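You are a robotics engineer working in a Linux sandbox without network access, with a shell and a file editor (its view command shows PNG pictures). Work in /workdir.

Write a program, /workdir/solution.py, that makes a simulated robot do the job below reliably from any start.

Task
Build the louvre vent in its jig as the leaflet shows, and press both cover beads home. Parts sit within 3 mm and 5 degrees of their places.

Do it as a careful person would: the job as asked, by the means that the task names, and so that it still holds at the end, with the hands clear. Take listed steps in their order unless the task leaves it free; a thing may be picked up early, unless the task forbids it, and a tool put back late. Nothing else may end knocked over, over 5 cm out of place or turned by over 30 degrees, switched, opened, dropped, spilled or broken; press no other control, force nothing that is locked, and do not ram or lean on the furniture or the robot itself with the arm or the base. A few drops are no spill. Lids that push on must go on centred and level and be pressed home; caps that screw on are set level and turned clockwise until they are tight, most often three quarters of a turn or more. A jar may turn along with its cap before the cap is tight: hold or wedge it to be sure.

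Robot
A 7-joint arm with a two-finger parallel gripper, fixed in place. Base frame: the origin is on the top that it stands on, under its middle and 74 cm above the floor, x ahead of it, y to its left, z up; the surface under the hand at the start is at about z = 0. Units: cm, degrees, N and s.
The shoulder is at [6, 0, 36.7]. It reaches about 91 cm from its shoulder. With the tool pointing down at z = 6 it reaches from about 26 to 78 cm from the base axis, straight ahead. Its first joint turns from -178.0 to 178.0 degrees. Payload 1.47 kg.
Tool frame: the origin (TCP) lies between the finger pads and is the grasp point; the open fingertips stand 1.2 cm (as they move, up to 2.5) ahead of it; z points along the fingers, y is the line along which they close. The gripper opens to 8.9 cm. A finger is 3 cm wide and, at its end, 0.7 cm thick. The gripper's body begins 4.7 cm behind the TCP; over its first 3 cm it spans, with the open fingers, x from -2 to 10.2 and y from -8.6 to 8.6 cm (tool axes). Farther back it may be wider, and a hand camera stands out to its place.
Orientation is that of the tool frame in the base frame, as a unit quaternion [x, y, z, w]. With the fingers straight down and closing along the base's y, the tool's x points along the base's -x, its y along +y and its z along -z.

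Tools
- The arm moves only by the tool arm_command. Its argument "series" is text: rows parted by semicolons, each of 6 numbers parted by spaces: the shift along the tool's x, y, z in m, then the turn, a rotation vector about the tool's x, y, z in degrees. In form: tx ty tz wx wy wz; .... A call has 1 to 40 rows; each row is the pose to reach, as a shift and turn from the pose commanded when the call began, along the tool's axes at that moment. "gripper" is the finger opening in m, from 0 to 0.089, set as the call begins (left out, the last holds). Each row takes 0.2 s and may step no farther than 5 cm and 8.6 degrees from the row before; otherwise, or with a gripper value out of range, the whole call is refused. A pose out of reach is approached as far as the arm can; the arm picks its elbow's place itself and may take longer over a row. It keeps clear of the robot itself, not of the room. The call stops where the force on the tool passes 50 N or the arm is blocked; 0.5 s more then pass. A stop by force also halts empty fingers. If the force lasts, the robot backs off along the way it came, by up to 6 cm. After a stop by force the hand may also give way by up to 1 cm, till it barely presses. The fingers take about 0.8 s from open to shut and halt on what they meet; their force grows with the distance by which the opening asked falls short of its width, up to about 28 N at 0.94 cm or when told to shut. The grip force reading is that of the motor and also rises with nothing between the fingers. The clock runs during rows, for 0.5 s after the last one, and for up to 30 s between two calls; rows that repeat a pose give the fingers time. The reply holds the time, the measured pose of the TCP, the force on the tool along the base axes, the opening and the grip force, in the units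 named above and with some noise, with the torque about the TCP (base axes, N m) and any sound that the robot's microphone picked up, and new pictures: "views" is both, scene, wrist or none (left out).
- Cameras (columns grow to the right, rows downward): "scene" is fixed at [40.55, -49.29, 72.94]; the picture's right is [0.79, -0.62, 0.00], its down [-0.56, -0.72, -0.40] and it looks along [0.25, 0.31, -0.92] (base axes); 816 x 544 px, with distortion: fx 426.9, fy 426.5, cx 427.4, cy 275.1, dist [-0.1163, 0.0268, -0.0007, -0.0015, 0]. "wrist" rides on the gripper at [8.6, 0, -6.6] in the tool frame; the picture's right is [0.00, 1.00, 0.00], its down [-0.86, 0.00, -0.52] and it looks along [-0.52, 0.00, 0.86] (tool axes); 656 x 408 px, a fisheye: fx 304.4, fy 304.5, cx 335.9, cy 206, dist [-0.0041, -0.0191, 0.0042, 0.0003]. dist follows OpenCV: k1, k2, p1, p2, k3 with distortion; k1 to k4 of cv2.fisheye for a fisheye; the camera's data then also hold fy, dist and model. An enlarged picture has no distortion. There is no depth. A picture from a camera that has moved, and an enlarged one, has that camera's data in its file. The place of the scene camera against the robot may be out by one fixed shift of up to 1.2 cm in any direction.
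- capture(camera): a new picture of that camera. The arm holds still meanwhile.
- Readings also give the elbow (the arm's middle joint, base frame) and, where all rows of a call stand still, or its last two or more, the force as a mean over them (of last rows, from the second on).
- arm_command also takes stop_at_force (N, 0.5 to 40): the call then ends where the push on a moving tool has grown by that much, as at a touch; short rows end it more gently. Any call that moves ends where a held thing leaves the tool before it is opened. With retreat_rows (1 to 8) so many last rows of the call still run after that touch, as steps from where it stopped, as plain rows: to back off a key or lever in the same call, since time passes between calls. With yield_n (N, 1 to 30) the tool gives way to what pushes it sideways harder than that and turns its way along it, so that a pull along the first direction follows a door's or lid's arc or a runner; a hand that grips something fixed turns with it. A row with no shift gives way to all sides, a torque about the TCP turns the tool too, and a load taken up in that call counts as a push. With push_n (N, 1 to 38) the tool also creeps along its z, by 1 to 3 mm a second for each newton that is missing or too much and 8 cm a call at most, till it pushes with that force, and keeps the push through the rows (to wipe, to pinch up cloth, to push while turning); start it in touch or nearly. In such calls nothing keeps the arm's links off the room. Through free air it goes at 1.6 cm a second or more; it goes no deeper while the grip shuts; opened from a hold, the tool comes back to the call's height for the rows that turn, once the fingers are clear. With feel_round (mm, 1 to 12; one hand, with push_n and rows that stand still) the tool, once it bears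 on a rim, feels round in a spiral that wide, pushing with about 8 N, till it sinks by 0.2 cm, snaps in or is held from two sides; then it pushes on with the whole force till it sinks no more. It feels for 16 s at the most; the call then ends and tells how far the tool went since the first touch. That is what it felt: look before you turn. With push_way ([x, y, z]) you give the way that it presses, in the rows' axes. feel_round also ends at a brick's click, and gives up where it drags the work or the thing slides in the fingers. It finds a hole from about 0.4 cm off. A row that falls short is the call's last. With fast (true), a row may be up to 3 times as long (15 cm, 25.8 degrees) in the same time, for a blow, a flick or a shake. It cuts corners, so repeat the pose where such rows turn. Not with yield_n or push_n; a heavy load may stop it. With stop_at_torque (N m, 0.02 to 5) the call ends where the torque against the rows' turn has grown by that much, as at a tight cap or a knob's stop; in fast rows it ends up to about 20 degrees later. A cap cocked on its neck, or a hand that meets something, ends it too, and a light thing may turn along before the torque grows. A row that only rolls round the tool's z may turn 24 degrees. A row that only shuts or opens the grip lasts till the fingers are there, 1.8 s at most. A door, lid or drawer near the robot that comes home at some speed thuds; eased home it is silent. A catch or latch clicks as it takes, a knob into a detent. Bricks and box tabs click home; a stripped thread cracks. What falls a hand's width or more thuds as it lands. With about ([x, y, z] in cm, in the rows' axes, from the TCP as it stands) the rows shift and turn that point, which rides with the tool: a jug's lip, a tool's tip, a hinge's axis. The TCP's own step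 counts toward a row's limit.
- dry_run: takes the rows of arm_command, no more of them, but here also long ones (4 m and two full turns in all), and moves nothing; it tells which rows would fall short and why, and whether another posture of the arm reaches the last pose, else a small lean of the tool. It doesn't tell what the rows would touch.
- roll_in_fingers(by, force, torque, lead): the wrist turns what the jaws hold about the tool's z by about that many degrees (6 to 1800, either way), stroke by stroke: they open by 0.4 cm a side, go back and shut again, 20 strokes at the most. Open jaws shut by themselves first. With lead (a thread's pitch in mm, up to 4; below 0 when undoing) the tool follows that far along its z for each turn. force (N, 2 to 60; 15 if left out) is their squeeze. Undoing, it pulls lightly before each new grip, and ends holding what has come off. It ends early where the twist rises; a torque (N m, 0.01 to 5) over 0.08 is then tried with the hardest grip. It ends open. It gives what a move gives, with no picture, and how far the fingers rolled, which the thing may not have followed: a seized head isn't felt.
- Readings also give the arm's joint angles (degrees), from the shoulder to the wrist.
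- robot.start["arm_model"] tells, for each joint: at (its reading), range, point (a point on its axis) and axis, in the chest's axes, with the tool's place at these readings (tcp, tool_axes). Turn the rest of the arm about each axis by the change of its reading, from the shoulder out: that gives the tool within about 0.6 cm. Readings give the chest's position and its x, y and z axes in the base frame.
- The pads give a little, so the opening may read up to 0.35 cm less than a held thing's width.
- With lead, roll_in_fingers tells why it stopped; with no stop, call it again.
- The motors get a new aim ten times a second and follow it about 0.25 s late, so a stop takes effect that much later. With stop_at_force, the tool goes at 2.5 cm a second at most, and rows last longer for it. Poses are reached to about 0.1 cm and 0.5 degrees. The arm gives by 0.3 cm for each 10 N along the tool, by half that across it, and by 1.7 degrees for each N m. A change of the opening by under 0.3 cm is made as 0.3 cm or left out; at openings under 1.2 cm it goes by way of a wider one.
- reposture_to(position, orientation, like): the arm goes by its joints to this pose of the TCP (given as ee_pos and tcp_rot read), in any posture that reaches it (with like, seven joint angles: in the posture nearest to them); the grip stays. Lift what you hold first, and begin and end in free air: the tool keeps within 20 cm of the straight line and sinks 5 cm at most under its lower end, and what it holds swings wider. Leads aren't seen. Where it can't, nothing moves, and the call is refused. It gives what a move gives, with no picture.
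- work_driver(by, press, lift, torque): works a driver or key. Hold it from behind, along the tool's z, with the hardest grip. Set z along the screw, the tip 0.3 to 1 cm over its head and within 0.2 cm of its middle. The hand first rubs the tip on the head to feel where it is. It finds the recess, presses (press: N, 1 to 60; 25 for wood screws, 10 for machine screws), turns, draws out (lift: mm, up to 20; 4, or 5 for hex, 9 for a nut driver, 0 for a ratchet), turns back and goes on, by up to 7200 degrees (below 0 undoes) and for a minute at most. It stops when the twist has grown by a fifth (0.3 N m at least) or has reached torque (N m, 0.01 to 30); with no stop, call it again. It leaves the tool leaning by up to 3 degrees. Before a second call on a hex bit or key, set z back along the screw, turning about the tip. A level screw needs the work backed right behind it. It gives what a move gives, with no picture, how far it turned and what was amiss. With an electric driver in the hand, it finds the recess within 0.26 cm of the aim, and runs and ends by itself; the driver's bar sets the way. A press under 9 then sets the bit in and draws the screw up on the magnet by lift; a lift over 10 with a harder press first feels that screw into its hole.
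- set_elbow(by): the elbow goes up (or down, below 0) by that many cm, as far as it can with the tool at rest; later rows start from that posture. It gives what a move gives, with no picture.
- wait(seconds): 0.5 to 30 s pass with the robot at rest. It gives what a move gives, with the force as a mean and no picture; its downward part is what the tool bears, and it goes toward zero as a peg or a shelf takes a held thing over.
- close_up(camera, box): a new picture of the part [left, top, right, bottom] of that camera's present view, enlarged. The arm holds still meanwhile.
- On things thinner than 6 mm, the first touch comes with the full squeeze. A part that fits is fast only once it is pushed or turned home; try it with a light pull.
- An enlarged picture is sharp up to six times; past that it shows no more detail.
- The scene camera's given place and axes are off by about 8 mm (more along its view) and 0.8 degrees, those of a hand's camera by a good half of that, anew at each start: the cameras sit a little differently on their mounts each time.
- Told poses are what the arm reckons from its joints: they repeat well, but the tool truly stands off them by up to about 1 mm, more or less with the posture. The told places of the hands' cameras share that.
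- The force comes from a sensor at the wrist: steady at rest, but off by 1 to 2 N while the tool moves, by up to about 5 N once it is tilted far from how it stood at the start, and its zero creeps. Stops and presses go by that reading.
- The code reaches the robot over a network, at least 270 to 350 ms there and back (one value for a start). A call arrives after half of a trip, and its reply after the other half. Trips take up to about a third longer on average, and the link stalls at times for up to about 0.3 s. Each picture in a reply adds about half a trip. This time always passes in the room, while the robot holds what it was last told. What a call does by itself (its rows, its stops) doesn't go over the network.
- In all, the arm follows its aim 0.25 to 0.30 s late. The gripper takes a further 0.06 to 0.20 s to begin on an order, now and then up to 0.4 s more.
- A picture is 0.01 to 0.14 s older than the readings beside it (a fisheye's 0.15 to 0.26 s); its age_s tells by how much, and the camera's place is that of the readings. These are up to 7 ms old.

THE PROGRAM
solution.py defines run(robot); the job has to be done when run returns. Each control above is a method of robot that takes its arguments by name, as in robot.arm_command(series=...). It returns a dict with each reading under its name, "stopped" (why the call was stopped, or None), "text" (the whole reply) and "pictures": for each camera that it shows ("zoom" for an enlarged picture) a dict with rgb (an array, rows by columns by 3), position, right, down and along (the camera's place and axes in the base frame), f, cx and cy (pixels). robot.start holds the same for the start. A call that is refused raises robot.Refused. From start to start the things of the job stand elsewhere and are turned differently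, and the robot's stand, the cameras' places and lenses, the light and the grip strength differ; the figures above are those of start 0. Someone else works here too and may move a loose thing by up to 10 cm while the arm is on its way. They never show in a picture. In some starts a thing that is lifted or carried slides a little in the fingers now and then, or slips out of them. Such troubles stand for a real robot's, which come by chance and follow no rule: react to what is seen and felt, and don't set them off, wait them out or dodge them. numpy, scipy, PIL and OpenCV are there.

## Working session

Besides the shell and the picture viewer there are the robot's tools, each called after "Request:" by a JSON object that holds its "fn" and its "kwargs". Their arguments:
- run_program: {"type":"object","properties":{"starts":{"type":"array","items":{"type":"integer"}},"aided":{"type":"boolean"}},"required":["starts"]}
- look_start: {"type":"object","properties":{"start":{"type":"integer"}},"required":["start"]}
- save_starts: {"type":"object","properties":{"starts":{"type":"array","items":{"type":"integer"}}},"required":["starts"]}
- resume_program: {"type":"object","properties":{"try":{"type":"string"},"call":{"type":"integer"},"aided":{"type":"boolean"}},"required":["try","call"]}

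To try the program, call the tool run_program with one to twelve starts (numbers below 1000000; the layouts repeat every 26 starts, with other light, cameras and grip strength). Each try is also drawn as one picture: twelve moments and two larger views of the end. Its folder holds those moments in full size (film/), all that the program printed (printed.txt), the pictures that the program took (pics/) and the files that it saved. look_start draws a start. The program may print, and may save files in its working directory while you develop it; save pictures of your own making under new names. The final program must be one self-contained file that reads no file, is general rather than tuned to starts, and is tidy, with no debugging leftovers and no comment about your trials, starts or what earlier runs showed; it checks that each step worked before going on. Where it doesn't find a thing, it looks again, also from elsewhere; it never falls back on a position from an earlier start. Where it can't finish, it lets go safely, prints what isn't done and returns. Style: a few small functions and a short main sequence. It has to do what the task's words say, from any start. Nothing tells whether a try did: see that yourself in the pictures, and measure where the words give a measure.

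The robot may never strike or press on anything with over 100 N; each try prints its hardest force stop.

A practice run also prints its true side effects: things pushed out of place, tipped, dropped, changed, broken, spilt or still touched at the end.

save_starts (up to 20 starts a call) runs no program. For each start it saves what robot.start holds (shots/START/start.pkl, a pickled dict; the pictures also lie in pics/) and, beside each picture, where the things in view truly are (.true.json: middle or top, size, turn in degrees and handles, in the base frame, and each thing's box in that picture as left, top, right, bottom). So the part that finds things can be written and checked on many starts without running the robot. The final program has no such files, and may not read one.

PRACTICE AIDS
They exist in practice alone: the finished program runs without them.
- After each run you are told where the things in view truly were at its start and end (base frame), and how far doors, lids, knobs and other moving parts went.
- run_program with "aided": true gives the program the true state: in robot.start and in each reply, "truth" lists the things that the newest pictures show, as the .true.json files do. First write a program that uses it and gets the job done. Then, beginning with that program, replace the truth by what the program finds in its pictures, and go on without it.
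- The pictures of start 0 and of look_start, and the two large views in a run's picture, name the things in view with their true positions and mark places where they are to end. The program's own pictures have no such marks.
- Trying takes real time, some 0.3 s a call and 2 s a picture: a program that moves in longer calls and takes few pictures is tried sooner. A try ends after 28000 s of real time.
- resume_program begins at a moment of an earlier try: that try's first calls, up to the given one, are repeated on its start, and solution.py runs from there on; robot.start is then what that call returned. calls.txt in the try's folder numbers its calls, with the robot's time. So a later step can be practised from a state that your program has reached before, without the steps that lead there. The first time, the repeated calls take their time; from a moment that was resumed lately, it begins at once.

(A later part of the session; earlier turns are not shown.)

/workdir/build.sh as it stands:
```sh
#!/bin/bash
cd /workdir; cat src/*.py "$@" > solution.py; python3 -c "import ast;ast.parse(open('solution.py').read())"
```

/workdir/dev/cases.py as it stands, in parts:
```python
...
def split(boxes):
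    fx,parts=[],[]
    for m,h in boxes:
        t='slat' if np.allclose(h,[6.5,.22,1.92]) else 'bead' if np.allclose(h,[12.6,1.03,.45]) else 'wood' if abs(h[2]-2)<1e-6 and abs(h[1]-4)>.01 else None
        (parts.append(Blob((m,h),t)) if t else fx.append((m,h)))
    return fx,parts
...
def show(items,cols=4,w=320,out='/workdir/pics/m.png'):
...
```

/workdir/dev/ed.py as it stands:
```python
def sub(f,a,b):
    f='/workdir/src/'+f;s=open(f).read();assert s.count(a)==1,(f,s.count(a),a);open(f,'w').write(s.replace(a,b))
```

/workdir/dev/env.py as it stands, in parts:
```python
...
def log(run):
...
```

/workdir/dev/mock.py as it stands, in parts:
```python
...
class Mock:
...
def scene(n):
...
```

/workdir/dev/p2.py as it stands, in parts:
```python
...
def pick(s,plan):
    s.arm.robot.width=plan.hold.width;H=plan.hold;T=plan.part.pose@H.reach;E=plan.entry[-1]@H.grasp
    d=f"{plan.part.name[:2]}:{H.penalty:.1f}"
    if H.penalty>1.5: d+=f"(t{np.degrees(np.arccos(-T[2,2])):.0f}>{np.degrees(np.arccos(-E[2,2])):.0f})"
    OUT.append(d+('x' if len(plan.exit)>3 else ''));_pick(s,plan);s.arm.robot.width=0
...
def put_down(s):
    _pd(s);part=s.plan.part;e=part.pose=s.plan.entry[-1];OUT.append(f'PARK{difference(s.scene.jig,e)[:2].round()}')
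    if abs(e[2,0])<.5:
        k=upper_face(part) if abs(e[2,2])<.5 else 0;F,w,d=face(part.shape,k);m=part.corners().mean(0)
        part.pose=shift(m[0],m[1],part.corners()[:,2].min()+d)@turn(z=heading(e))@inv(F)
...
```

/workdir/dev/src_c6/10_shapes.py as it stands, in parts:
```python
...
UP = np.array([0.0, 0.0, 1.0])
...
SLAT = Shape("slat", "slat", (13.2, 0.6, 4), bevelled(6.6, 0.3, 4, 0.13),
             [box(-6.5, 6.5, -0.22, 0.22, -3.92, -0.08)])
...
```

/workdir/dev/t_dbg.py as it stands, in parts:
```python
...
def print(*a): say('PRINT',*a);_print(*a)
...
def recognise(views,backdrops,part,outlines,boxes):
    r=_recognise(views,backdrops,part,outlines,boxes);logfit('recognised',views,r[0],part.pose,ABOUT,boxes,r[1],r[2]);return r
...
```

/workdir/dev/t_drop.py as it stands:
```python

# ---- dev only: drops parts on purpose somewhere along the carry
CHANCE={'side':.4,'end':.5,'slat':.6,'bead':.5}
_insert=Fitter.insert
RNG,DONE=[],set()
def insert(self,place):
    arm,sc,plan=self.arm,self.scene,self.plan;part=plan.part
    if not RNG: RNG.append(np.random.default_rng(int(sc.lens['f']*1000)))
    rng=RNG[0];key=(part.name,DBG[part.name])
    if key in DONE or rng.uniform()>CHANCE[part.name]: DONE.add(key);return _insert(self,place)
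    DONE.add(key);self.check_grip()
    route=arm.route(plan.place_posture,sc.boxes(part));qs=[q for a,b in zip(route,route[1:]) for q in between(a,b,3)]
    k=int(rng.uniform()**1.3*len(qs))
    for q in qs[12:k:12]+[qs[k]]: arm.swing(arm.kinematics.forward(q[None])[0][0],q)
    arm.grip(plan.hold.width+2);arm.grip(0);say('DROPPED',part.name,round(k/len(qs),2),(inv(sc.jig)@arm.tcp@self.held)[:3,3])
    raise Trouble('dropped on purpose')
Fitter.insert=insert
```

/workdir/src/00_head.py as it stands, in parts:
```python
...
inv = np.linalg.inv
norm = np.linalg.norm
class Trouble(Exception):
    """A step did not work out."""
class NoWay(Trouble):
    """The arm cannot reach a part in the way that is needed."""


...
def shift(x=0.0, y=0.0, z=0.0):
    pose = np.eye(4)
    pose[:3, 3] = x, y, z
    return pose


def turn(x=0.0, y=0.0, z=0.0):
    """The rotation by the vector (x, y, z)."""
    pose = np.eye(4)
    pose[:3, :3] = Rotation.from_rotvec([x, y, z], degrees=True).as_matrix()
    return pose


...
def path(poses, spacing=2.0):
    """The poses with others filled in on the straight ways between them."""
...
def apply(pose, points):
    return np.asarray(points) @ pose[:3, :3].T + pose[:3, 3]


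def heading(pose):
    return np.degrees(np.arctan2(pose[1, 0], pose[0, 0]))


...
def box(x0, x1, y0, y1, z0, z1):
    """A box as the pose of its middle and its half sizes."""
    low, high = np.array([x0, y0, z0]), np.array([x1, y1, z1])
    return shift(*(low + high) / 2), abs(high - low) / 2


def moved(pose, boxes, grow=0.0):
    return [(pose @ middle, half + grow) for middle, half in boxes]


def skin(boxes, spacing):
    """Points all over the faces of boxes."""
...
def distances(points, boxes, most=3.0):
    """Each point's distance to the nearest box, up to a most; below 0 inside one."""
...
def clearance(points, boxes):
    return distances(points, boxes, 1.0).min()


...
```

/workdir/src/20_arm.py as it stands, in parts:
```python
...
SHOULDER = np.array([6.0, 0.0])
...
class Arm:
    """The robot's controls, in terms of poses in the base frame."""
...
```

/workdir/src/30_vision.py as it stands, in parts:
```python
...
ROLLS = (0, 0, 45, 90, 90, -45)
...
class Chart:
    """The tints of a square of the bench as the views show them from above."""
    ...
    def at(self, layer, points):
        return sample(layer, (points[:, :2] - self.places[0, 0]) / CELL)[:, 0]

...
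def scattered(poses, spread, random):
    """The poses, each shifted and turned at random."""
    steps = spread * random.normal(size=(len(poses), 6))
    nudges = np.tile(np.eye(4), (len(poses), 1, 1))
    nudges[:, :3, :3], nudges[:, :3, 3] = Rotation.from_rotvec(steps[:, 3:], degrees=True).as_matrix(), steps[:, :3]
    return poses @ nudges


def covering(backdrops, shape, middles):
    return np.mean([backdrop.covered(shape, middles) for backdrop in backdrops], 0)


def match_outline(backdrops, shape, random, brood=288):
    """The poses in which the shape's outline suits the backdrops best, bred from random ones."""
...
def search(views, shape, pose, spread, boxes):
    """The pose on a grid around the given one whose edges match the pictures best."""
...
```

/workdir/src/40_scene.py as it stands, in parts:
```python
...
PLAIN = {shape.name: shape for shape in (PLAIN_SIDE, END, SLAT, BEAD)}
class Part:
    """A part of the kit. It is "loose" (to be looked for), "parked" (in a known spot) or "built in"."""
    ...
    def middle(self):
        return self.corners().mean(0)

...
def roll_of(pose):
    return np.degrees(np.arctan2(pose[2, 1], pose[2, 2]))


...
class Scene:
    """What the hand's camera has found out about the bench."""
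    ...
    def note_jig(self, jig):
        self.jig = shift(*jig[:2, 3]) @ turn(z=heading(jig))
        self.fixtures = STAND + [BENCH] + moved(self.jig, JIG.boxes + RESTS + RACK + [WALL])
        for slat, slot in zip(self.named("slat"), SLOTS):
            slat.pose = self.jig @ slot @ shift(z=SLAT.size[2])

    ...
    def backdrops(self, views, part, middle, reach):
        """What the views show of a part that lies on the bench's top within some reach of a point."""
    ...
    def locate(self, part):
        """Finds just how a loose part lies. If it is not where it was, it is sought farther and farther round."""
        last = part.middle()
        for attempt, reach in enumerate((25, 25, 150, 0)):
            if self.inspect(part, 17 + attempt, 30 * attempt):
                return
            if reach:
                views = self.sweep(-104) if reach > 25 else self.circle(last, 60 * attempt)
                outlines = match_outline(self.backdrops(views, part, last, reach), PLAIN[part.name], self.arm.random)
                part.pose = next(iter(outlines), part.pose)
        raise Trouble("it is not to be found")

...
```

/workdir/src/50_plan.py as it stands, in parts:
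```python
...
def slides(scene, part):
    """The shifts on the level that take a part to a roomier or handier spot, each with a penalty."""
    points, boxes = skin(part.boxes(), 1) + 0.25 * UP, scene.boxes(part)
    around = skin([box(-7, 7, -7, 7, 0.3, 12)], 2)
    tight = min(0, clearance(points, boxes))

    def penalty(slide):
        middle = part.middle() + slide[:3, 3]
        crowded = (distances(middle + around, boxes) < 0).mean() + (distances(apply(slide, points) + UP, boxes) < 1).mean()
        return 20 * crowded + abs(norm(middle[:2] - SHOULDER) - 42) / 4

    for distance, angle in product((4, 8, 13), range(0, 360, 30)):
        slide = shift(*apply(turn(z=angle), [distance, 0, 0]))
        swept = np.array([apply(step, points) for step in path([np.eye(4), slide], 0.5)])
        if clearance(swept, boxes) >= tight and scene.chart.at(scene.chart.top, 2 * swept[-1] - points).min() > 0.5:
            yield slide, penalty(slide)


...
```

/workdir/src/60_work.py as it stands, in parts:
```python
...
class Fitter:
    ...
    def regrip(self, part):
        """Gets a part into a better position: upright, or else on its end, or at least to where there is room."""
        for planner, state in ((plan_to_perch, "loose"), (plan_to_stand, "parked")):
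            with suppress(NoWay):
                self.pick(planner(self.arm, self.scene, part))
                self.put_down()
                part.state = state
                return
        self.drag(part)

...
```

```bash
cd /workdir && cp -r src dev/src_c7 && cat dev/ed.py
cd dev && python3 - <<'E'
from ed import sub
sub('30_vision','''def match_outline(backdrops, shape, random, brood=288):
    """The poses in which the shape's outline suits the backdrops best, bred from random ones."""
    spots = np.vstack([backdrop.ends[backdrop.worth > 0.3] for backdrop in backdrops])
    if len(spots) < 20:
        return []
    middles = np.array([shift(*spot + UP * random.uniform(0.3, 2.5)) @ turn(z=random.uniform(0, 180))
                        @ turn(x=random.choice(ROLLS)) for spot in random.choice(spots, 2 * brood)])
    scores, spread = covering(backdrops, shape, middles), np.array([shape.size[0] / 6, 1, 1, 20, 6, 8])
''','''def match_outline(backdrops, shape, last, random, brood=288):
    """The poses in which the shape's outline suits the backdrops best, bred from its last one and random ones."""
    spots = np.vstack([backdrop.ends[backdrop.worth > 0.3] for backdrop in backdrops])
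    if len(spots) < 20:
        return []
    stances = [turn(x=roll) for roll in ROLLS] + [shift(z=shape.size[0] / 2 - 2) @ turn(y=90)] * 2
    middles = np.array([shift(*spot + UP * random.uniform(0.3, 2.5)) @ turn(z=random.uniform(0, 180)) @ stance
                        for stance in stances for spot in random.choice(spots, brood // 3)])
    spread = np.array([shape.size[0] / 6, 1, 1, 20, 6, 8])
    middles = np.vstack([middles, scattered([last @ shift(z=-shape.size[2] / 2)] * 24, spread / 3, random)])
    scores = covering(backdrops, shape, middles)
''')
sub('40_scene','''outlines = match_outline(self.backdrops(views, part, last, reach), PLAIN[part.name], self.arm.random)
''','''backdrops = self.backdrops(views, part, last, reach)
                outlines = match_outline(backdrops, PLAIN[part.name], part.pose, self.arm.random)
''')
sub('40_scene','match_outline(backdrops, PLAIN[part.name], self.arm.random)','match_outline(backdrops, PLAIN[part.name], part.pose, self.arm.random)')
E
cat > c5.py <<'E'
# re-run recognise on chosen inspect view pairs: c5.py run v v v
from cases import *
rng=np.random.default_rng(0)
L=log(sys.argv[1]);V=L['views'];ch=Chart(V[:9],L['bench'],(30,8),85);items=[]
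for n in map(int,sys.argv[2:]):
    fs=[f for f in L['fits'] if f['views']==[n,n+1]];f=fs[-1];S=PLAIN[f['shape']]
    fx,parts=split(f['boxes']);part=Part(S,f['guess']);t0=time.time()
    s=Scene.__new__(Scene);s.bench,s.fixtures,s.parts,s.chart=L['bench'],fx,parts,ch
    B=s.backdrops(f['V'],part,part.middle(),20);P=match_outline(B,S,part.pose,rng)
    sh,p,su=recognise(f['V'],B,part,P,f['boxes']);c=lambda p:apply(p,S.corners).mean(0)
    print(n,f"old {f['share']:.2f} new {su:.2f} roll {roll_of(p):.0f} pitch {np.degrees(np.arcsin(p[2,0])):.0f}",apply(inv(L['jig']),c(p)).round(1),f'aim {norm(c(p)-part.middle()):.1f} pen {clearance(skin(moved(p,sh.boxes),1),fx):.2f} {time.time()-t0:.0f}s',flush=True)
    items+=[(v,sh,p,f['boxes'],str(v.n)) for v in f['V']]
show(items)
E
python3 c5.py 022_start24 63 68 73 84 91 109; python3 c5.py 022_start10 59 64 69 80 82 87
```

```text
def sub(f,a,b):
    f='/workdir/src/'+f;s=open(f).read();assert s.count(a)==1,(f,s.count(a),a);open(f,'w').write(s.replace(a,b))Traceback (most recent call last):
  File "<stdin>", line 2, in <module>
  File "/workdir/dev/ed.py", line 2, in sub
    f='/workdir/src/'+f;s=open(f).read();assert s.count(a)==1,(f,s.count(a),a);open(f,'w').write(s.replace(a,b))
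                          ~~~~^^^
FileNotFoundError: [Errno 2] No such file or directory: '/workdir/src/30_vision'
Traceback (most recent call last):
  File "/workdir/dev/c5.py", line 9, in <module>
    B=s.backdrops(f['V'],part,part.middle(),20);P=match_outline(B,S,part.pose,rng)
                                                  ~~~~~~~~~~~~~^^^^^^^^^^^^^^^^^^^
  File "/workdir/src/30_vision.py", line 213, in match_outline
    @ turn(x=random.choice(ROLLS)) for spot in random.choice(spots, 2 * brood)])
                                               ^^^^^^^^^^^^^
AttributeError: 'numpy.ndarray' object has no attribute 'choice'. Did you mean: 'choose'?
Traceback (most recent call last):
  File "/workdir/dev/c5.py", line 9, in <module>
    B=s.backdrops(f['V'],part,part.middle(),20);P=match_outline(B,S,part.pose,rng)
                                                  ~~~~~~~~~~~~~^^^^^^^^^^^^^^^^^^^
  File "/workdir/src/30_vision.py", line 213, in match_outline
    @ turn(x=random.choice(ROLLS)) for spot in random.choice(spots, 2 * brood)])
                                               ^^^^^^^^^^^^^
AttributeError: 'numpy.ndarray' object has no attribute 'choice'. Did you mean: 'choose'?
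```

```bash
cd /workdir/dev && cat > ed.py <<'E'
def sub(f,a,b):
    f='/workdir/src/'+f.replace('.py','')+'.py';s=open(f).read();assert s.count(a)==1,(f,s.count(a),a);open(f,'w').write(s.replace(a,b))
E
python3 - <<'E'
from ed import sub
sub('30_vision','''def match_outline(backdrops, shape, random, brood=288):
    """The poses in which the shape's outline suits the backdrops best, bred from random ones."""
    spots = np.vstack([backdrop.ends[backdrop.worth > 0.3] for backdrop in backdrops])
    if len(spots) < 20:
        return []
    middles = np.array([shift(*spot + UP * random.uniform(0.3, 2.5)) @ turn(z=random.uniform(0, 180))
                        @ turn(x=random.choice(ROLLS)) for spot in random.choice(spots, 2 * brood)])
    scores, spread = covering(backdrops, shape, middles), np.array([shape.size[0] / 6, 1, 1, 20, 6, 8])
''','''def match_outline(backdrops, shape, last, random, brood=288):
    """The poses in which the shape's outline suits the backdrops best, bred from its last one and random ones."""
    spots = np.vstack([backdrop.ends[backdrop.worth > 0.3] for backdrop in backdrops])
    if len(spots) < 20:
        return []
    stances = [turn(x=roll) for roll in ROLLS] + [shift(z=shape.size[0] / 2 - 2) @ turn(y=90)] * 2
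    middles = np.array([shift(*spot + UP * random.uniform(0.3, 2.5)) @ turn(z=random.uniform(0, 180)) @ stance
                        for stance in stances for spot in random.choice(spots, brood // 3)])
    spread = np.array([shape.size[0] / 6, 1, 1, 20, 6, 8])
    middles = np.vstack([middles, scattered([last @ shift(z=-shape.size[2] / 2)] * 24, spread / 3, random)])
    scores = covering(backdrops, shape, middles)
''')
sub('40_scene','''outlines = match_outline(self.backdrops(views, part, last, reach), PLAIN[part.name], self.arm.random)
''','''backdrops = self.backdrops(views, part, last, reach)
                outlines = match_outline(backdrops, PLAIN[part.name], part.pose, self.arm.random)
''')
sub('40_scene','match_outline(backdrops, PLAIN[part.name], self.arm.random)','match_outline(backdrops, PLAIN[part.name], part.pose, self.arm.random)')
E
python3 c5.py 022_start24 63 68 73 84 91 109; python3 c5.py 022_start10 59 64 69 80 82 87
```

```text
63 old 0.93 new 1.92 roll 89 pitch -79 [29.9  0.9  6.9] aim 1.1 pen 0.01 2s
68 old 1.24 new 1.91 roll 90 pitch 79 [29.9  0.9  6.9] aim 1.1 pen 0.06 2s
73 old 1.24 new 1.94 roll -90 pitch -79 [29.9  0.9  6.9] aim 5.7 pen 0.03 2s
84 old 1.15 new 1.96 roll -90 pitch -79 [29.9  0.9  6.9] aim 5.7 pen 0.04 2s
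91 old 1.13 new 1.92 roll 90 pitch -79 [29.9  0.9  6.9] aim 5.7 pen 0.04 3s
109 old 1.39 new 1.87 roll -90 pitch -79 [29.9  1.   7.1] aim 7.9 pen 0.05 3s
59 old 0.90 new 1.83 roll -90 pitch -79 [20.6  5.   7. ] aim 1.2 pen 0.02 2s
64 old 0.78 new 1.86 roll -89 pitch -79 [20.6  5.1  6.9] aim 1.4 pen -0.03 2s
69 old 1.06 new 1.82 roll 89 pitch -78 [20.7  5.1  6.9] aim 3.2 pen -0.01 2s
80 old 1.16 new 1.91 roll -90 pitch -78 [20.7  5.1  7. ] aim 3.2 pen -0.07 2s
82 old 0.95 new 1.92 roll 89 pitch -79 [20.6  5.   7. ] aim 3.3 pen -0.05 2s
87 old 1.04 new 1.74 roll -89 pitch -79 [20.6  5.1  6.9] aim 3.7 pen 0.02 2s
```

```bash
cd /workdir/dev && python3 - <<'E'
from ed import sub
sub('50_plan','''    """The shifts on the level that take a part to a roomier or handier spot, each with a penalty."""
    points, boxes = skin(part.boxes(), 1) + 0.25 * UP, scene.boxes(part)
    around = skin([box(-7, 7, -7, 7, 0.3, 12)], 2)
    tight = min(0, clearance(points, boxes))

    def penalty(slide):
        middle = part.middle() + slide[:3, 3]
        crowded = (distances(middle + around, boxes) < 0).mean() + (distances(apply(slide, points) + UP, boxes) < 1).mean()
        return 20 * crowded + abs(norm(middle[:2] - SHOULDER) - 42) / 4

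    for distance, angle in product((4, 8, 13), range(0, 360, 30)):
        slide = shift(*apply(turn(z=angle), [distance, 0, 0]))
        swept = np.array([apply(step, points) for step in path([np.eye(4), slide], 0.5)])
        if clearance(swept, boxes) >= tight and scene.chart.at(scene.chart.top, 2 * swept[-1] - points).min() > 0.5:
            yield slide, penalty(slide)
''','''    """Shifts of a part on the level, each with a penalty: the best are free and lead to a roomy, handy spot."""
    points, boxes = skin(part.boxes(), 1) + 0.25 * UP, scene.boxes(part)
    around = part.middle() + skin([box(-7, 7, -7, 7, 0.3, 12)], 2)
    tight = min(0, clearance(points, boxes)) - 0.1
    for distance, angle in product((4, 8, 13), range(0, 360, 30)):
        way = apply(turn(z=heading(part.pose) + angle), [distance, 0, 0])
        swept = points + np.linspace(0, 1, 2 * distance)[:, None, None] * way
        if clearance(swept, scene.card) > 0.5 and scene.chart.at(scene.chart.top, points + 2 * way).min() > 0.5:
            blocked = (distances(swept, boxes).min(1) < tight)
            crowded = (distances(around + way, boxes) < 0).mean() + (distances(swept[-1] + UP, boxes) < 1).mean()
            remote = abs(norm((part.middle() + way)[:2] - SHOULDER) - 42)
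            yield shift(*way), 30 * np.maximum.accumulate(blocked).mean() + 20 * crowded + remote / 4
''')
sub('60_work','''        for planner, state in ((plan_to_perch, "loose"), (plan_to_stand, "parked")):
            with suppress(NoWay):
                self.pick(planner(self.arm, self.scene, part))
                self.put_down()
                part.state = state
                return
''','''        for planner in (plan_to_perch, plan_to_stand):
            with suppress(NoWay):
                self.pick(planner(self.arm, self.scene, part))
                self.put_down()
                part.state = "parked" if planner is plan_to_stand and part.shape is not SLAT else "loose"
                return
''')
sub('40_scene','''        raise Trouble("it is not to be found")''','''        raise NoWay("it is not to be found")''')
sub('00_head','''"""The arm cannot reach a part in the way that is needed."""''','''"""A part cannot be found, or cannot be reached in the way that is needed."""''')
E
cat > p4.py <<'E'
# plans for a logged situation: p4.py run fit#  (part pose from that fit, scene from its boxes)
from cases import *
from mock import Mock
import re
L=log(sys.argv[1]);n=int(re.search(r'start(\d+)',sys.argv[1]).group(1))%26
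for k in map(int,sys.argv[2:]):
    f=L['fits'][k];r=Mock(n);arm=Arm(r);sc=Scene(r,arm);sc.note_jig(L['jig']);sc.card=L['card']
    sc.chart=Chart(L['views'][:9],L['bench'],(30,8),85);part=Part(f['S'],f['pose']);sc.boxes=lambda *but:f['boxes']+([] if but else part.boxes())
    for pl in (plan_to_perch,plan_to_stand,plan_to_drag):
        t0=time.time()
        try: p=pl(arm,sc,part);print(k,pl.__name__,'ok',(apply(inv(sc.jig),p[0][:3,3]),p[0][2,2],inv(sc.jig)[:3,:3]@p[2][:3,3]) if pl is plan_to_drag else '',f'{time.time()-t0:.0f}s')
        except NoWay as e: print(k,pl.__name__,'no',f'{time.time()-t0:.0f}s')
E
python3 p4.py 022_start12 84 103; python3 p4.py 022_start24 69 132
```

```text
84 plan_to_perch no 1s
84 plan_to_stand no 1s
84 plan_to_drag ok (array([17.51,  0.84,  4.98]), np.float64(-1.0000000000000002), array([0., 4., 0.])) 0s
103 plan_to_perch no 1s
103 plan_to_stand no 1s
103 plan_to_drag ok (array([17.49,  0.86,  4.98]), np.float64(-1.0000000000000002), array([  0., -13.,   0.])) 0s
69 plan_to_perch no 0s
69 plan_to_stand no 1s
69 plan_to_drag ok (array([17.33, -3.31,  4.25]), np.float64(-1.0), array([  0.23, -13.  ,   0.  ])) 0s
132 plan_to_perch no 0s
132 plan_to_stand no 7s
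132 plan_to_drag ok (array([25.05,  3.51,  4.61]), np.float64(-1.0), array([-3.33, -7.28,  0.  ])) 0s
```

```bash
cd /workdir/dev && python3 - <<'E'
from ed import sub
sub('60_work','''        for _ in range(14):
            part = min((part for part in parts if part.state != "built in"), key=lambda part: part.dead_ends)
''','''        for _ in range(20):
            part = min((part for part in parts if part.state != "built in"),
                       key=lambda part: part.dead_ends + part.tries // 6)
''')
sub('50_plan','blocked = (distances(swept, boxes).min(1) < tight)','blocked = distances(swept, boxes).min(1) < tight')
E
cd .. && ./build.sh dev/t_dbg.py dev/t_drop.py && python3 -c "import solution"
```

```text
(no output)
```

Request:
{"fn": "run_program", "kwargs": {"starts": [12,24,10,52,55,56,61,66,69,70]}}

```text
start 12: the program ran to its end; ended at 2809 s after 1348 calls; force stops 0; side effects: none; picture: runs/023_start12/film.png
truly, at the start (base frame, cm): louvre slat middle [63.1, -6.5, 2.5], turned -45.0 degrees; louvre slat middle [65.6, -9.0, 2.5], turned -45.0 degrees; louvre slat middle [68.1, -11.5, 2.5], turned -45.0 degrees; louvre slat middle [70.5, -13.9, 2.5], turned -45.0 degrees; louvre slat middle [73.0, -16.4, 2.5], turned -45.0 degrees; louvre slat middle [75.5, -18.9, 2.5], turned -45.0 degrees; louvre side middle [26.2, 11.8, 2.0], turned 51.0 degrees; louvre end middle [48.4, -13.7, 2.0], turned -92.0 degrees; louvre side middle [22.1, 16.8, 2.0], turned 40.0 degrees; louvre end middle [63.2, -26.0, 2.0], turned -110.0 degrees; cover bead middle [23.8, 32.7, 1.2], turned 45.0 degrees; cover bead middle [14.5, 41.4, 1.0], turned 80.0 degrees
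truly, at the end (base frame, cm): louvre slat middle [49.7, -0.2, 3.0], turned -45.0 degrees; louvre slat middle [47.5, 2.0, 3.0], turned 135.0 degrees; louvre slat middle [45.3, 4.2, 3.0], turned -45.0 degrees; louvre slat middle [40.9, 8.6, 3.0], turned 135.0 degrees; louvre slat middle [43.1, 6.4, 3.0], turned 135.0 degrees; louvre slat middle [38.8, 10.8, 3.0], turned 135.0 degrees; louvre side middle [39.2, 0.3, 2.8], turned -45.0 degrees; louvre end middle [52.1, -2.6, 2.8], turned -45.0 degrees; louvre side middle [49.2, 10.4, 2.8], turned -45.0 degrees; louvre end middle [36.3, 13.2, 2.8], turned 135.0 degrees; cover bead middle [39.2, 0.3, 4.9], turned -45.0 degrees; cover bead middle [37.9, 42.3, 1.1], turned 64.0 degrees; leaflet middle [55.8, 24.2, 13.3], turned -45.0 degrees
Mishap with a part (side): the hand was stopped (stopped in row 7: the held thing left the tool; the commanded pose is now the measured one).
Mishap with a part (side): dropped on purpose.
Mishap with a part (end): dropped on purpose.
Mishap with a part (slat): dropped on purpose.
Mishap with a part (slat): the hand was stopped (stopped in row 7: the held thing left the tool; the commanded pose is now the measured one).
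Mishap with a part (slat): dropped on purpose.
Mishap with a part (slat): dropped on purpose.
Mishap with a part (slat): the hand was stopped (stopped in row 7: the held thing left the tool; the commanded pose is now the measured one).
Mishap with a part (slat): it does not go in.
Mishap with a part (slat): dropped on purpose.
Mishap with a part (slat): it cannot be put down.
Mishap with a part (bead): dropped on purpose.
Mishap with a part (bead): there is no way to take it from where it lies.
Mishap with a part (bead): there is no way to take it from where it lies.
Mishap with a part (bead): there is no way to take it from where it lies.
Mishap with a part (bead): there is no way to take it from where it lies.
Mishap with a part (bead): there is no way to take it from where it lies.
Mishap with a part (bead): there is no way to take it from where it lies.
Mishap with a part (bead): there is no way to take it from where it lies.
Mishap with a part (bead): there is no way to take it from where it lies.
Mishap with a part (bead): there is no way to take it from where it lies.
Mishap with a part (bead): there is no way to take it from where it lies.
Mishap with a part (bead): there is no way to take it from where it lies.
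Mishap with a part (bead): there is no way to take it from where it lies.
Mishap with a part (bead): there is no way to take it from where it lies.
Mishap with a part (bead): there is no way to take it from where it lies.
Mishap with a part (bead): there is no way to take it from where it lies.
Mishap with a part (bead): there is no way to take it from where it lies.
Mishap with a part (bead): there is no way to take it from where it lies.
Mishap with a part (bead): there is no way to take it from where it lies.
Mishap with a part (bead): there is no way to take it from where it lies.
Mishap with a part (bead): there is no way to take it from where it lies.
Mishap with a part (bead): there is no way to take it from where it lies.
The vent is not finished: a part (bead) could not be put in its place. Not built in: bead.

start 24: the program ran to its end; ended at 1726 s after 871 calls; force stops 0; side effects: none; picture: runs/023_start24/film.png
truly, at the start (base frame, cm): louvre slat middle [40.0, -34.3, 2.5], turned -90.0 degrees; louvre slat middle [40.0, -37.8, 2.5], turned -90.0 degrees; louvre slat middle [40.0, -41.3, 2.5], turned -90.0 degrees; louvre slat middle [40.0, -44.8, 2.5], turned -90.0 degrees; louvre slat middle [40.0, -48.3, 2.5], turned -90.0 degrees; louvre slat middle [40.0, -51.8, 2.5], turned -90.0 degrees; louvre side middle [28.4, 6.0, 2.0], turned -11.0 degrees; louvre end middle [23.4, -42.4, 2.0], turned -35.0 degrees; louvre side middle [30.6, 12.4, 2.0], turned 0.0 degrees; louvre end middle [9.7, -43.7, 2.0], turned 21.0 degrees; cover bead middle [38.9, 20.5, 1.2], turned -6.0 degrees; cover bead middle [40.0, 26.7, 1.2], turned 0.0 degrees; leaflet middle [57.5, -5.1, 13.3], turned -87.0 degrees
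truly, at the end (base frame, cm): louvre slat middle [35.0, -20.3, 3.0], turned 90.0 degrees; louvre slat middle [35.1, -17.2, 3.0], turned -90.0 degrees; louvre slat middle [35.0, -14.1, 3.0], turned -90.0 degrees; louvre slat middle [35.0, -11.0, 3.0], turned 90.0 degrees; louvre slat middle [35.0, -7.9, 3.0], turned 90.0 degrees; louvre slat middle [35.0, -4.8, 3.0], turned 90.0 degrees; louvre side middle [27.9, -12.5, 2.8], turned -90.0 degrees; louvre end middle [35.0, -23.7, 2.8], turned 90.0 degrees; louvre side middle [42.1, -12.5, 2.8], turned -90.0 degrees; louvre end middle [35.0, -1.3, 2.8], turned 90.0 degrees; cover bead middle [27.9, -12.5, 4.9], turned 90.0 degrees; cover bead middle [42.1, -12.5, 4.9], turned -90.0 degrees; leaflet middle [57.5, -5.1, 13.3], turned -87.0 degrees
Mishap with a part (side): dropped on purpose.
Mishap with a part (end): dropped on purpose.
Mishap with a part (slat): dropped on purpose.
Mishap with a part (slat): dropped on purpose.
Mishap with a part (slat): dropped on purpose.
Mishap with a part (slat): dropped on purpose.
Mishap with a part (bead): dropped on purpose.
The vent is built and both beads have snapped home.

start 10: the program ran to its end; ended at 3458 s after 1952 calls; force stops 0; side effects: none; picture: runs/023_start10/film.png
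truly, at the start (base frame, cm): louvre slat middle [35.0, -24.3, 2.5], turned -90.0 degrees; louvre slat middle [35.0, -27.8, 2.5], turned -90.0 degrees; louvre slat middle [35.0, -31.3, 2.5], turned -90.0 degrees; louvre slat middle [35.0, -34.8, 2.5], turned -90.0 degrees; louvre slat middle [35.0, -38.3, 2.5], turned -90.0 degrees; louvre slat middle [35.0, -41.8, 2.5], turned -90.0 degrees; louvre side middle [25.7, 17.9, 2.0], turned -4.0 degrees; louvre end middle [15.6, -39.5, 2.0], turned -69.0 degrees; louvre side middle [19.7, 23.5, 2.0], turned -2.0 degrees; louvre end middle [19.7, -18.9, 2.0], turned 78.0 degrees; cover bead middle [29.8, 30.5, 1.1], turned 10.0 degrees; cover bead middle [48.0, 47.3, 0.9], turned 147.0 degrees; leaflet middle [51.7, 1.9, 13.3], turned -91.0 degrees
truly, at the end (base frame, cm): louvre slat middle [35.0, -24.5, 2.5], turned -90.0 degrees; louvre slat middle [35.0, -27.8, 2.5], turned -90.0 degrees; louvre slat middle [35.0, -31.3, 2.5], turned -90.0 degrees; louvre slat middle [35.0, -34.8, 2.5], turned -90.0 degrees; louvre slat middle [35.0, -38.3, 2.5], turned -90.0 degrees; louvre slat middle [35.0, -41.8, 2.5], turned -90.0 degrees; louvre side middle [10.6, -48.5, 1.1], turned 33.0 degrees; louvre end middle [20.8, -44.4, 8.2], turned 33.0 degrees; louvre side middle [10.9, -50.5, 14.0], turned 33.0 degrees; louvre end middle [20.0, -18.8, 2.0], turned 78.0 degrees; cover bead middle [29.2, 34.0, 1.1], turned -24.0 degrees; cover bead middle [48.0, 47.3, 0.9], turned 147.0 degrees; leaflet middle [51.8, 1.9, 13.3], turned -91.0 degrees
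Mishap with a part (side): the hand was stopped (stopped in row 6: the held thing left the tool; the commanded pose is now the measured one).
Mishap with a part (side): the hand was stopped (stopped in row 4: the held thing left the tool; the commanded pose is now the measured one).
Mishap with a part (side): dropped on purpose.
Mishap with a part (side): the hand was stopped (stopped in row 7: the held thing left the tool; the commanded pose is now the measured one).
Mishap with a part (side): it does not go in.
Mishap with a part (side): it does not go all the way down.
Mishap with a part (end): the hand was stopped (stopped in row 6: the held thing left the tool; the commanded pose is now the measured one).
Mishap with a part (end): dropped on purpose.
Mishap with a part (end): the hand was stopped (stopped in row 7: the held thing left the tool; the commanded pose is now the measured one).
Mishap with a part (end): it does not go in.
Mishap with a part (end): it does not go in.
Mishap with a part (end): it does not go in.
Mishap with a part (end): it does not go in.
Mishap with a part (end): it does not go in.
Mishap with a part (end): it does not go in.
Mishap with a part (end): it does not go in.
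Mishap with a part (end): it does not go in.
Mishap with a part (end): it does not go in.
Mishap with a part (end): the picture does not show its place clearly.
Mishap with a part (end): it is not where it was.
Mishap with a part (end): it is not where it was.
Mishap with a part (end): it is not where it was.
Mishap with a part (end): it is not where it was.
Mishap with a part (end): the picture does not show its place clearly.
Mishap with a part (end): the picture does not show its place clearly.
The vent is not finished: a part (end) could not be put in its place. Not built in: end, end, bead, bead, slat, slat, slat, slat, slat, slat.

start 52: the program ran to its end; ended at 2624 s after 1189 calls; force stops 0; side effects: none; picture: runs/023_start52/film.png
truly, at the start (base frame, cm): louvre slat middle [40.0, -29.3, 2.5], turned -90.0 degrees; louvre slat middle [40.0, -32.8, 2.5], turned -90.0 degrees; louvre slat middle [40.0, -36.3, 2.5], turned -90.0 degrees; louvre slat middle [40.0, -39.8, 2.5], turned -90.0 degrees; louvre slat middle [40.0, -43.3, 2.5], turned -90.0 degrees; louvre slat middle [40.0, -46.8, 2.5], turned -90.0 degrees; louvre side middle [21.5, 13.5, 2.0], turned -7.0 degrees; louvre end middle [17.2, -34.2, 2.0], turned -111.0 degrees; louvre side middle [28.9, 20.0, 2.0], turned -3.0 degrees; louvre end middle [55.9, -54.1, 2.0], turned 125.0 degrees; cover bead middle [40.0, 26.3, 1.2], turned 0.0 degrees; cover bead middle [35.0, 35.0, 0.9], turned -171.0 degrees; leaflet middle [57.8, -5.0, 13.3], turned -89.0 degrees
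truly, at the end (base frame, cm): louvre slat middle [34.9, -15.0, 5.9], turned 86.0 degrees; louvre slat middle [35.1, -11.8, 5.6], turned 88.0 degrees; louvre slat middle [35.1, -8.7, 5.1], turned -91.0 degrees; louvre slat middle [35.1, -5.7, 4.7], turned 89.0 degrees; louvre slat middle [35.2, -14.4, 3.6], turned -90.0 degrees; louvre slat middle [40.2, -46.8, 2.5], turned -90.0 degrees; louvre side middle [27.8, -7.2, 4.9], turned -90.0 degrees; louvre end middle [35.0, 3.8, 2.9], turned -90.0 degrees; louvre side middle [42.4, -7.2, 4.6], turned -88.0 degrees; louvre end middle [34.9, -18.8, 2.8], turned 90.0 degrees; cover bead middle [40.0, 26.3, 1.2], turned 0.0 degrees; cover bead middle [35.0, 35.0, 0.9], turned -171.0 degrees; leaflet middle [57.8, -5.0, 13.3], turned -89.0 degrees
Mishap with a part (side): dropped on purpose.
Mishap with a part (end): it is not where it was.
Mishap with a part (end): dropped on purpose.
Mishap with a part (slat): dropped on purpose.
Mishap with a part (slat): dropped on purpose.
Mishap with a part (slat): dropped on purpose.
Mishap with a part (slat): dropped on purpose.
Mishap with a part (slat): it is not where it was.
Mishap with a part (slat): it is not to be found.
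Mishap with a part (slat): it is not where it was.
Mishap with a part (slat): it is not to be found.
The vent is not finished: a part (slat) could not be put in its place. Not built in: bead, bead, slat, slat.

start 55: the program ran to its end; ended at 2126 s after 1029 calls; force stops 0; side effects: none; picture: runs/023_start55/film.png
truly, at the start (base frame, cm): louvre slat middle [41.9, 7.6, 2.5], turned -45.0 degrees; louvre slat middle [44.4, 5.1, 2.5], turned -45.0 degrees; louvre slat middle [46.8, 2.7, 2.5], turned -45.0 degrees; louvre slat middle [49.3, 0.2, 2.5], turned -45.0 degrees; louvre slat middle [51.8, -2.3, 2.5], turned -45.0 degrees; louvre slat middle [54.3, -4.8, 2.5], turned -45.0 degrees; louvre side middle [5.5, 29.7, 2.0], turned 58.0 degrees; louvre end middle [41.6, -17.5, 2.0], turned 113.0 degrees; louvre side middle [-2.6, 35.0, 2.0], turned 58.0 degrees; louvre end middle [27.5, -0.9, 2.0], turned -47.0 degrees; cover bead middle [-8.2, 42.4, 1.1], turned 36.0 degrees; cover bead middle [-13.3, 48.0, 0.9], turned -134.0 degrees
truly, at the end (base frame, cm): louvre slat middle [28.5, 14.0, 3.0], turned -45.0 degrees; louvre slat middle [26.3, 16.1, 3.0], turned 135.0 degrees; louvre slat middle [24.1, 18.4, 3.0], turned 135.0 degrees; louvre slat middle [21.9, 20.5, 3.0], turned 135.0 degrees; louvre slat middle [19.7, 22.7, 3.0], turned -45.0 degrees; louvre slat middle [17.6, 24.9, 3.0], turned 135.0 degrees; louvre side middle [18.0, 14.4, 2.8], turned -45.0 degrees; louvre end middle [30.9, 11.5, 2.8], turned -45.0 degrees; louvre side middle [28.0, 24.5, 2.8], turned -45.0 degrees; louvre end middle [15.1, 27.4, 2.8], turned -45.0 degrees; cover bead middle [18.0, 14.4, 4.9], turned -45.0 degrees; cover bead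 middle [28.0, 24.5, 4.9], turned -45.0 degrees; leaflet middle [37.0, 38.3, 13.3], turned -45.0 degrees
Mishap with a part (side): dropped on purpose.
Mishap with a part (end): dropped on purpose.
Mishap with a part (slat): dropped on purpose.
Mishap with a part (slat): there is no free way for the hand.
Mishap with a part (slat): dropped on purpose.
Mishap with a part (slat): dropped on purpose.
Mishap with a part (slat): dropped on purpose.
Mishap with a part (bead): dropped on purpose.
Mishap with a part (bead): it is not where it was.
Mishap with a part (bead): it is not where it was.
Mishap with a part (bead): the fingertips do not feel it in its place.
The vent is built and both beads have snapped home.

start 56: the program ran to its end; ended at 1646 s after 790 calls; force stops 0; side effects: none; picture: runs/023_start56/film.png
truly, at the start (base frame, cm): louvre slat middle [41.9, 14.7, 2.5], turned -45.0 degrees; louvre slat middle [44.4, 12.2, 2.5], turned -45.0 degrees; louvre slat middle [46.8, 9.7, 2.5], turned -45.0 degrees; louvre slat middle [49.3, 7.3, 2.5], turned -45.0 degrees; louvre slat middle [51.8, 4.8, 2.5], turned -45.0 degrees; louvre slat middle [54.3, 2.3, 2.5], turned -45.0 degrees; louvre side middle [1.9, 34.0, 2.0], turned 58.0 degrees; louvre end middle [34.3, -15.6, 2.0], turned -2.0 degrees; louvre side middle [2.1, 43.8, 2.0], turned 45.0 degrees; louvre end middle [65.4, -1.5, 2.0], turned -131.0 degrees; cover bead middle [6.3, 58.1, 1.1], turned 57.0 degrees; cover bead middle [-8.5, 57.1, 1.1], turned -124.0 degrees; leaflet middle [37.6, 45.4, 13.3], turned -45.0 degrees
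truly, at the end (base frame, cm): louvre slat middle [28.5, 21.0, 3.0], turned 135.0 degrees; louvre slat middle [26.3, 23.2, 3.0], turned 135.0 degrees; louvre slat middle [24.1, 25.4, 3.0], turned 135.0 degrees; louvre slat middle [21.9, 27.6, 3.0], turned -45.0 degrees; louvre slat middle [19.7, 29.8, 3.0], turned -45.0 degrees; louvre slat middle [17.5, 32.0, 3.0], turned 135.0 degrees; louvre side middle [17.9, 21.5, 2.8], turned -45.0 degrees; louvre end middle [15.1, 34.4, 2.8], turned 135.0 degrees; louvre side middle [28.0, 31.5, 2.8], turned -45.0 degrees; louvre end middle [30.9, 18.6, 2.8], turned -45.0 degrees; cover bead middle [28.0, 31.5, 4.9], turned -45.0 degrees; cover bead middle [17.9, 21.5, 4.9], turned 135.0 degrees; leaflet middle [37.6, 45.4, 13.3], turned -45.0 degrees
Mishap with a part (side): dropped on purpose.
Mishap with a part (end): dropped on purpose.
Mishap with a part (slat): dropped on purpose.
Mishap with a part (slat): dropped on purpose.
Mishap with a part (slat): dropped on purpose.
Mishap with a part (slat): dropped on purpose.
Mishap with a part (bead): dropped on purpose.
The vent is built and both beads have snapped home.

start 61: the program ran to its end; ended at 440 s after 229 calls; force stops 0; side effects: louvre end is still touched; picture: runs/023_start61/film.png
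truly, at the start (base frame, cm): louvre slat middle [40.0, -19.3, 2.5], turned -90.0 degrees; louvre slat middle [40.0, -22.8, 2.5], turned -90.0 degrees; louvre slat middle [40.0, -26.3, 2.5], turned -90.0 degrees; louvre slat middle [40.0, -29.8, 2.5], turned -90.0 degrees; louvre slat middle [40.0, -33.3, 2.5], turned -90.0 degrees; louvre slat middle [40.0, -36.8, 2.5], turned -90.0 degrees; louvre side middle [28.4, 22.5, 2.0], turned -176.0 degrees; louvre end middle [20.2, 2.4, 2.0], turned -150.0 degrees; louvre side middle [26.5, 29.6, 2.0], turned 9.0 degrees; louvre end middle [12.9, -20.2, 2.0], turned 141.0 degrees; cover bead middle [40.0, 36.3, 1.2], turned 0.0 degrees; cover bead middle [37.1, 48.8, 1.0], turned -134.0 degrees; leaflet middle [58.7, 5.5, 13.3], turned -90.0 degrees
truly, at the end (base frame, cm): louvre slat middle [40.0, -19.3, 2.5], turned -90.0 degrees; louvre slat middle [40.0, -22.8, 2.5], turned -90.0 degrees; louvre slat middle [40.0, -26.3, 2.5], turned -90.0 degrees; louvre slat middle [40.0, -29.8, 2.5], turned -90.0 degrees; louvre slat middle [40.0, -33.3, 2.5], turned -90.0 degrees; louvre slat middle [40.0, -36.8, 2.5], turned -90.0 degrees; louvre side middle [27.9, 2.5, 2.8], turned -90.0 degrees; louvre end middle [20.2, 2.4, 2.0], turned -150.0 degrees; louvre side middle [42.1, 2.5, 2.8], turned -90.0 degrees; louvre end middle [27.1, -14.7, 8.6], turned -75.0 degrees; cover bead middle [40.0, 36.3, 1.2], turned 0.0 degrees; cover bead middle [37.1, 48.8, 1.0], turned -134.0 degrees; leaflet middle [58.7, 5.5, 13.3], turned -90.0 degrees
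(row 6: the arm would meet the robot's body; short by 1.7 cm and 0.0 degrees)).
Mishap with a part (end): the hand was stopped (row 1 (row 1: the arm would meet the robot's body; short by 1.9 cm and 0.0 degrees)).
Mishap with a part (end): the hand was stopped (row 1 (row 1: the arm would meet the robot's body; short by 1.9 cm and 0.0 degrees)).
Mishap with a part (end): the hand was stopped (row 1 (row 1: the arm would meet the robot's body; short by 1.9 cm and 0.0 degrees)).
Mishap with a part (end): the hand was stopped (row 1 (row 1: the arm would meet the robot's body; short by 1.9 cm and 0.0 degrees)).
Mishap with a part (end): the hand was stopped (row 1 (row 1: the arm would meet the robot's body; short by 1.9 cm and 0.0 degrees)).
Mishap with a part (end): the hand was stopped (row 1 (row 1: the arm would meet the robot's body; short by 1.9 cm and 0.0 degrees)).
Mishap with a part (end): the hand was stopped (row 1 (row 1: the arm would meet the robot's body; short by 1.9 cm and 0.0 degrees)).
Mishap with a part (end): the hand was stopped (row 1 (row 1: the arm would meet the robot's body; short by 1.9 cm and 0.0 degrees)).
Mishap with a part (end): the hand was stopped (row 1 (row 1: the arm would meet the robot's body; short by 1.9 cm and 0.0 degrees)).
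Mishap with a part (end): the hand was stopped (row 1 (row 1: the arm would meet the robot's body; short by 1.9 cm and 0.0 degrees)).
Mishap with a part (end): the hand was stopped (row 1 (row 1: the arm would meet the robot's body; short by 1.9 cm and 0.0 degrees)).
Mishap with a part (end): the hand was stopped (row 1 (row 1: the arm would meet the robot's body; short by 1.9 cm and 0.0 degrees)).
Mishap with a part (end): the hand was stopped (row 1 (row 1: the arm would meet the robot's body; short by 1.9 cm and 0.0 degrees)).
Mishap with a part (end): the hand was stopped (row 1 (row 1: the arm would meet the robot's body; short by 1.9 cm and 0.0 degrees)).
Mishap with a part (end): the hand was stopped (row 1 (row 1: the arm would meet the robot's body; short by 1.9 cm and 0.0 degrees)).
Mishap with a part (end): the hand was stopped (row 1 (row 1: the arm would meet the robot's body; short by 1.9 cm and 0.0 degrees)).
Mishap with a part (end): the hand was stopped (row 1 (row 1: the arm would meet the robot's body; short by 1.9 cm and 0.0 degrees)).
The vent is not finished: a part (end) could not be put in its place. Not built in: end, end, bead, bead, slat, slat, slat, slat, slat, slat.

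start 66: the program ran to its end; ended at 2642 s after 1672 calls; force stops 0; side effects: none; picture: runs/023_start66/film.png
truly, at the start (base frame, cm): louvre slat middle [40.0, -24.3, 2.5], turned -90.0 degrees; louvre slat middle [40.0, -27.8, 2.5], turned -90.0 degrees; louvre slat middle [40.0, -31.3, 2.5], turned -90.0 degrees; louvre slat middle [40.0, -34.8, 2.5], turned -90.0 degrees; louvre slat middle [40.0, -38.3, 2.5], turned -90.0 degrees; louvre slat middle [40.0, -41.8, 2.5], turned -90.0 degrees; louvre side middle [21.7, 15.0, 2.0], turned -4.0 degrees; louvre end middle [21.7, -25.2, 2.0], turned -4.0 degrees; louvre side middle [29.5, 22.9, 2.0], turned 1.0 degrees; louvre end middle [18.1, -38.2, 2.0], turned 102.0 degrees; cover bead middle [40.0, 31.3, 1.2], turned 0.0 degrees; cover bead middle [36.4, 45.6, 0.9], turned -38.0 degrees; leaflet middle [57.1, 3.6, 13.3], turned -90.0 degrees
truly, at the end (base frame, cm): louvre slat middle [40.0, -24.3, 2.5], turned -90.0 degrees; louvre slat middle [40.0, -27.8, 2.5], turned -90.0 degrees; louvre slat middle [40.0, -31.3, 2.5], turned -90.0 degrees; louvre slat middle [40.0, -34.8, 2.5], turned -90.0 degrees; louvre slat middle [40.0, -38.3, 2.5], turned -90.0 degrees; louvre slat middle [40.0, -41.8, 2.5], turned -90.0 degrees; louvre side middle [21.7, 15.0, 2.0], turned -4.0 degrees; louvre end middle [21.7, -25.2, 2.0], turned -4.0 degrees; louvre side middle [29.5, 22.9, 2.0], turned 1.0 degrees; louvre end middle [18.1, -38.2, 2.0], turned 102.0 degrees; cover bead middle [40.0, 31.3, 1.2], turned 0.0 degrees; cover bead middle [36.4, 45.6, 0.9], turned -38.0 degrees; leaflet middle [57.1, 3.6, 13.3], turned -90.0 degrees
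Mishap with a part (side): it is not to be found.
Mishap with a part (side): it is not to be found.
Mishap with a part (side): it is not to be found.
Mishap with a part (side): it is not to be found.
Mishap with a part (side): it is not to be found.
Mishap with a part (side): it is not to be found.
Mishap with a part (side): it is not to be found.
Mishap with a part (side): it is not to be found.
Mishap with a part (side): it is not to be found.
Mishap with a part (side): it is not to be found.
Mishap with a part (side): it is not to be found.
Mishap with a part (side): it is not to be found.
Mishap with a part (side): it is not to be found.
Mishap with a part (side): it is not to be found.
Mishap with a part (side): it is not to be found.
Mishap with a part (side): it is not to be found.
Mishap with a part (side): it is not to be found.
Mishap with a part (side): it is not to be found.
Mishap with a part (side): it is not to be found.
Mishap with a part (side): it is not to be found.
The vent is not finished: a part (side) could not be put in its place. Not built in: side, side, end, end, bead, bead, slat, slat, slat, slat, slat, slat.

start 69: the program ran to its end; ended at 2422 s after 1183 calls; force stops 0; side effects: none; picture: runs/023_start69/film.png
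truly, at the start (base frame, cm): louvre slat middle [40.0, -39.3, 2.5], turned -90.0 degrees; louvre slat middle [40.0, -42.8, 2.5], turned -90.0 degrees; louvre slat middle [40.0, -46.3, 2.5], turned -90.0 degrees; louvre slat middle [40.0, -49.8, 2.5], turned -90.0 degrees; louvre slat middle [40.0, -53.3, 2.5], turned -90.0 degrees; louvre slat middle [40.0, -56.8, 2.5], turned -90.0 degrees; louvre side middle [31.7, 2.8, 2.0], turned -7.0 degrees; louvre end middle [19.8, -40.2, 2.0], turned 143.0 degrees; louvre side middle [26.3, 10.6, 2.0], turned -8.0 degrees; louvre end middle [24.6, -61.8, 2.0], turned 78.0 degrees; cover bead middle [40.0, 16.3, 1.2], turned 0.0 degrees; cover bead middle [37.0, 27.6, 0.8], turned -149.0 degrees; leaflet middle [57.7, -7.8, 13.3], turned -91.0 degrees
truly, at the end (base frame, cm): louvre slat middle [35.0, -25.3, 3.0], turned -90.0 degrees; louvre slat middle [35.0, -22.2, 3.0], turned 90.0 degrees; louvre slat middle [35.0, -19.1, 3.0], turned -90.0 degrees; louvre slat middle [35.0, -16.0, 3.0], turned 90.0 degrees; louvre slat middle [35.0, -12.9, 3.0], turned -90.0 degrees; louvre slat middle [35.1, -9.8, 3.0], turned 90.0 degrees; louvre side middle [27.9, -17.5, 2.8], turned -90.0 degrees; louvre end middle [35.0, -28.7, 2.8], turned -90.0 degrees; louvre side middle [42.1, -17.5, 2.8], turned -90.0 degrees; louvre end middle [35.0, -6.3, 2.8], turned -90.0 degrees; cover bead middle [42.1, -17.5, 4.9], turned 90.0 degrees; cover bead middle [27.9, -17.5, 4.9], turned 90.0 degrees; leaflet middle [57.7, -7.8, 13.3], turned -91.0 degrees
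Mishap with a part (side): dropped on purpose.
Mishap with a part (end): dropped on purpose.
Mishap with a part (slat): dropped on purpose.
Mishap with a part (slat): dropped on purpose.
Mishap with a part (slat): the hand was stopped (stopped in row 6: the held thing left the tool; the commanded pose is now the measured one).
Mishap with a part (slat): the hand was stopped (stopped in row 7: the held thing left the tool; the commanded pose is now the measured one).
Mishap with a part (slat): dropped on purpose.
Mishap with a part (slat): dropped on purpose.
Mishap with a part (slat): it does not go in.
Mishap with a part (bead): dropped on purpose.
The vent is built and both beads have snapped home.

start 70: the program ran to its end; ended at 1928 s after 897 calls; force stops 1, the hardest at 58 N; side effects: none; picture: runs/023_start70/film.png
truly, at the start (base frame, cm): louvre slat middle [35.0, -19.3, 2.5], turned -90.0 degrees; louvre slat middle [35.0, -22.8, 2.5], turned -90.0 degrees; louvre slat middle [35.0, -26.3, 2.5], turned -90.0 degrees; louvre slat middle [35.0, -29.8, 2.5], turned -90.0 degrees; louvre slat middle [35.0, -33.3, 2.5], turned -90.0 degrees; louvre slat middle [35.0, -36.8, 2.5], turned -90.0 degrees; louvre side middle [22.3, 22.2, 2.0], turned 15.0 degrees; louvre end middle [8.1, -22.0, 2.0], turned -65.0 degrees; louvre side middle [34.3, 30.6, 2.0], turned -174.0 degrees; louvre end middle [34.6, -44.5, 2.0], turned 135.0 degrees; cover bead middle [35.0, 36.3, 1.2], turned 0.0 degrees; cover bead middle [32.6, 40.9, 1.2], turned -4.0 degrees
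truly, at the end (base frame, cm): louvre slat middle [30.0, -5.3, 3.0], turned 90.0 degrees; louvre slat middle [30.0, -2.2, 3.0], turned -90.0 degrees; louvre slat middle [30.0, 0.9, 3.0], turned -90.0 degrees; louvre slat middle [30.1, 4.0, 3.0], turned -90.0 degrees; louvre slat middle [30.0, 7.1, 3.0], turned -90.0 degrees; louvre slat middle [30.0, 10.2, 3.0], turned -90.0 degrees; louvre side middle [22.9, 2.5, 2.8], turned -90.0 degrees; louvre end middle [30.0, -8.7, 2.8], turned -90.0 degrees; louvre side middle [37.1, 2.5, 2.8], turned -90.0 degrees; louvre end middle [30.0, 13.7, 2.8], turned -90.0 degrees; cover bead middle [37.1, 2.5, 4.9], turned 90.0 degrees; cover bead middle [22.9, 2.5, 4.9], turned 90.0 degrees; leaflet middle [53.7, 5.5, 13.3], turned -90.0 degrees
Mishap with a part (side): dropped on purpose.
Mishap with a part (end): dropped on purpose.
Mishap with a part (slat): dropped on purpose.
Mishap with a part (slat): dropped on purpose.
Mishap with a part (slat): dropped on purpose.
Mishap with a part (slat): dropped on purpose.
Mishap with a part (bead): dropped on purpose.
The vent is built and both beads have snapped home.
```

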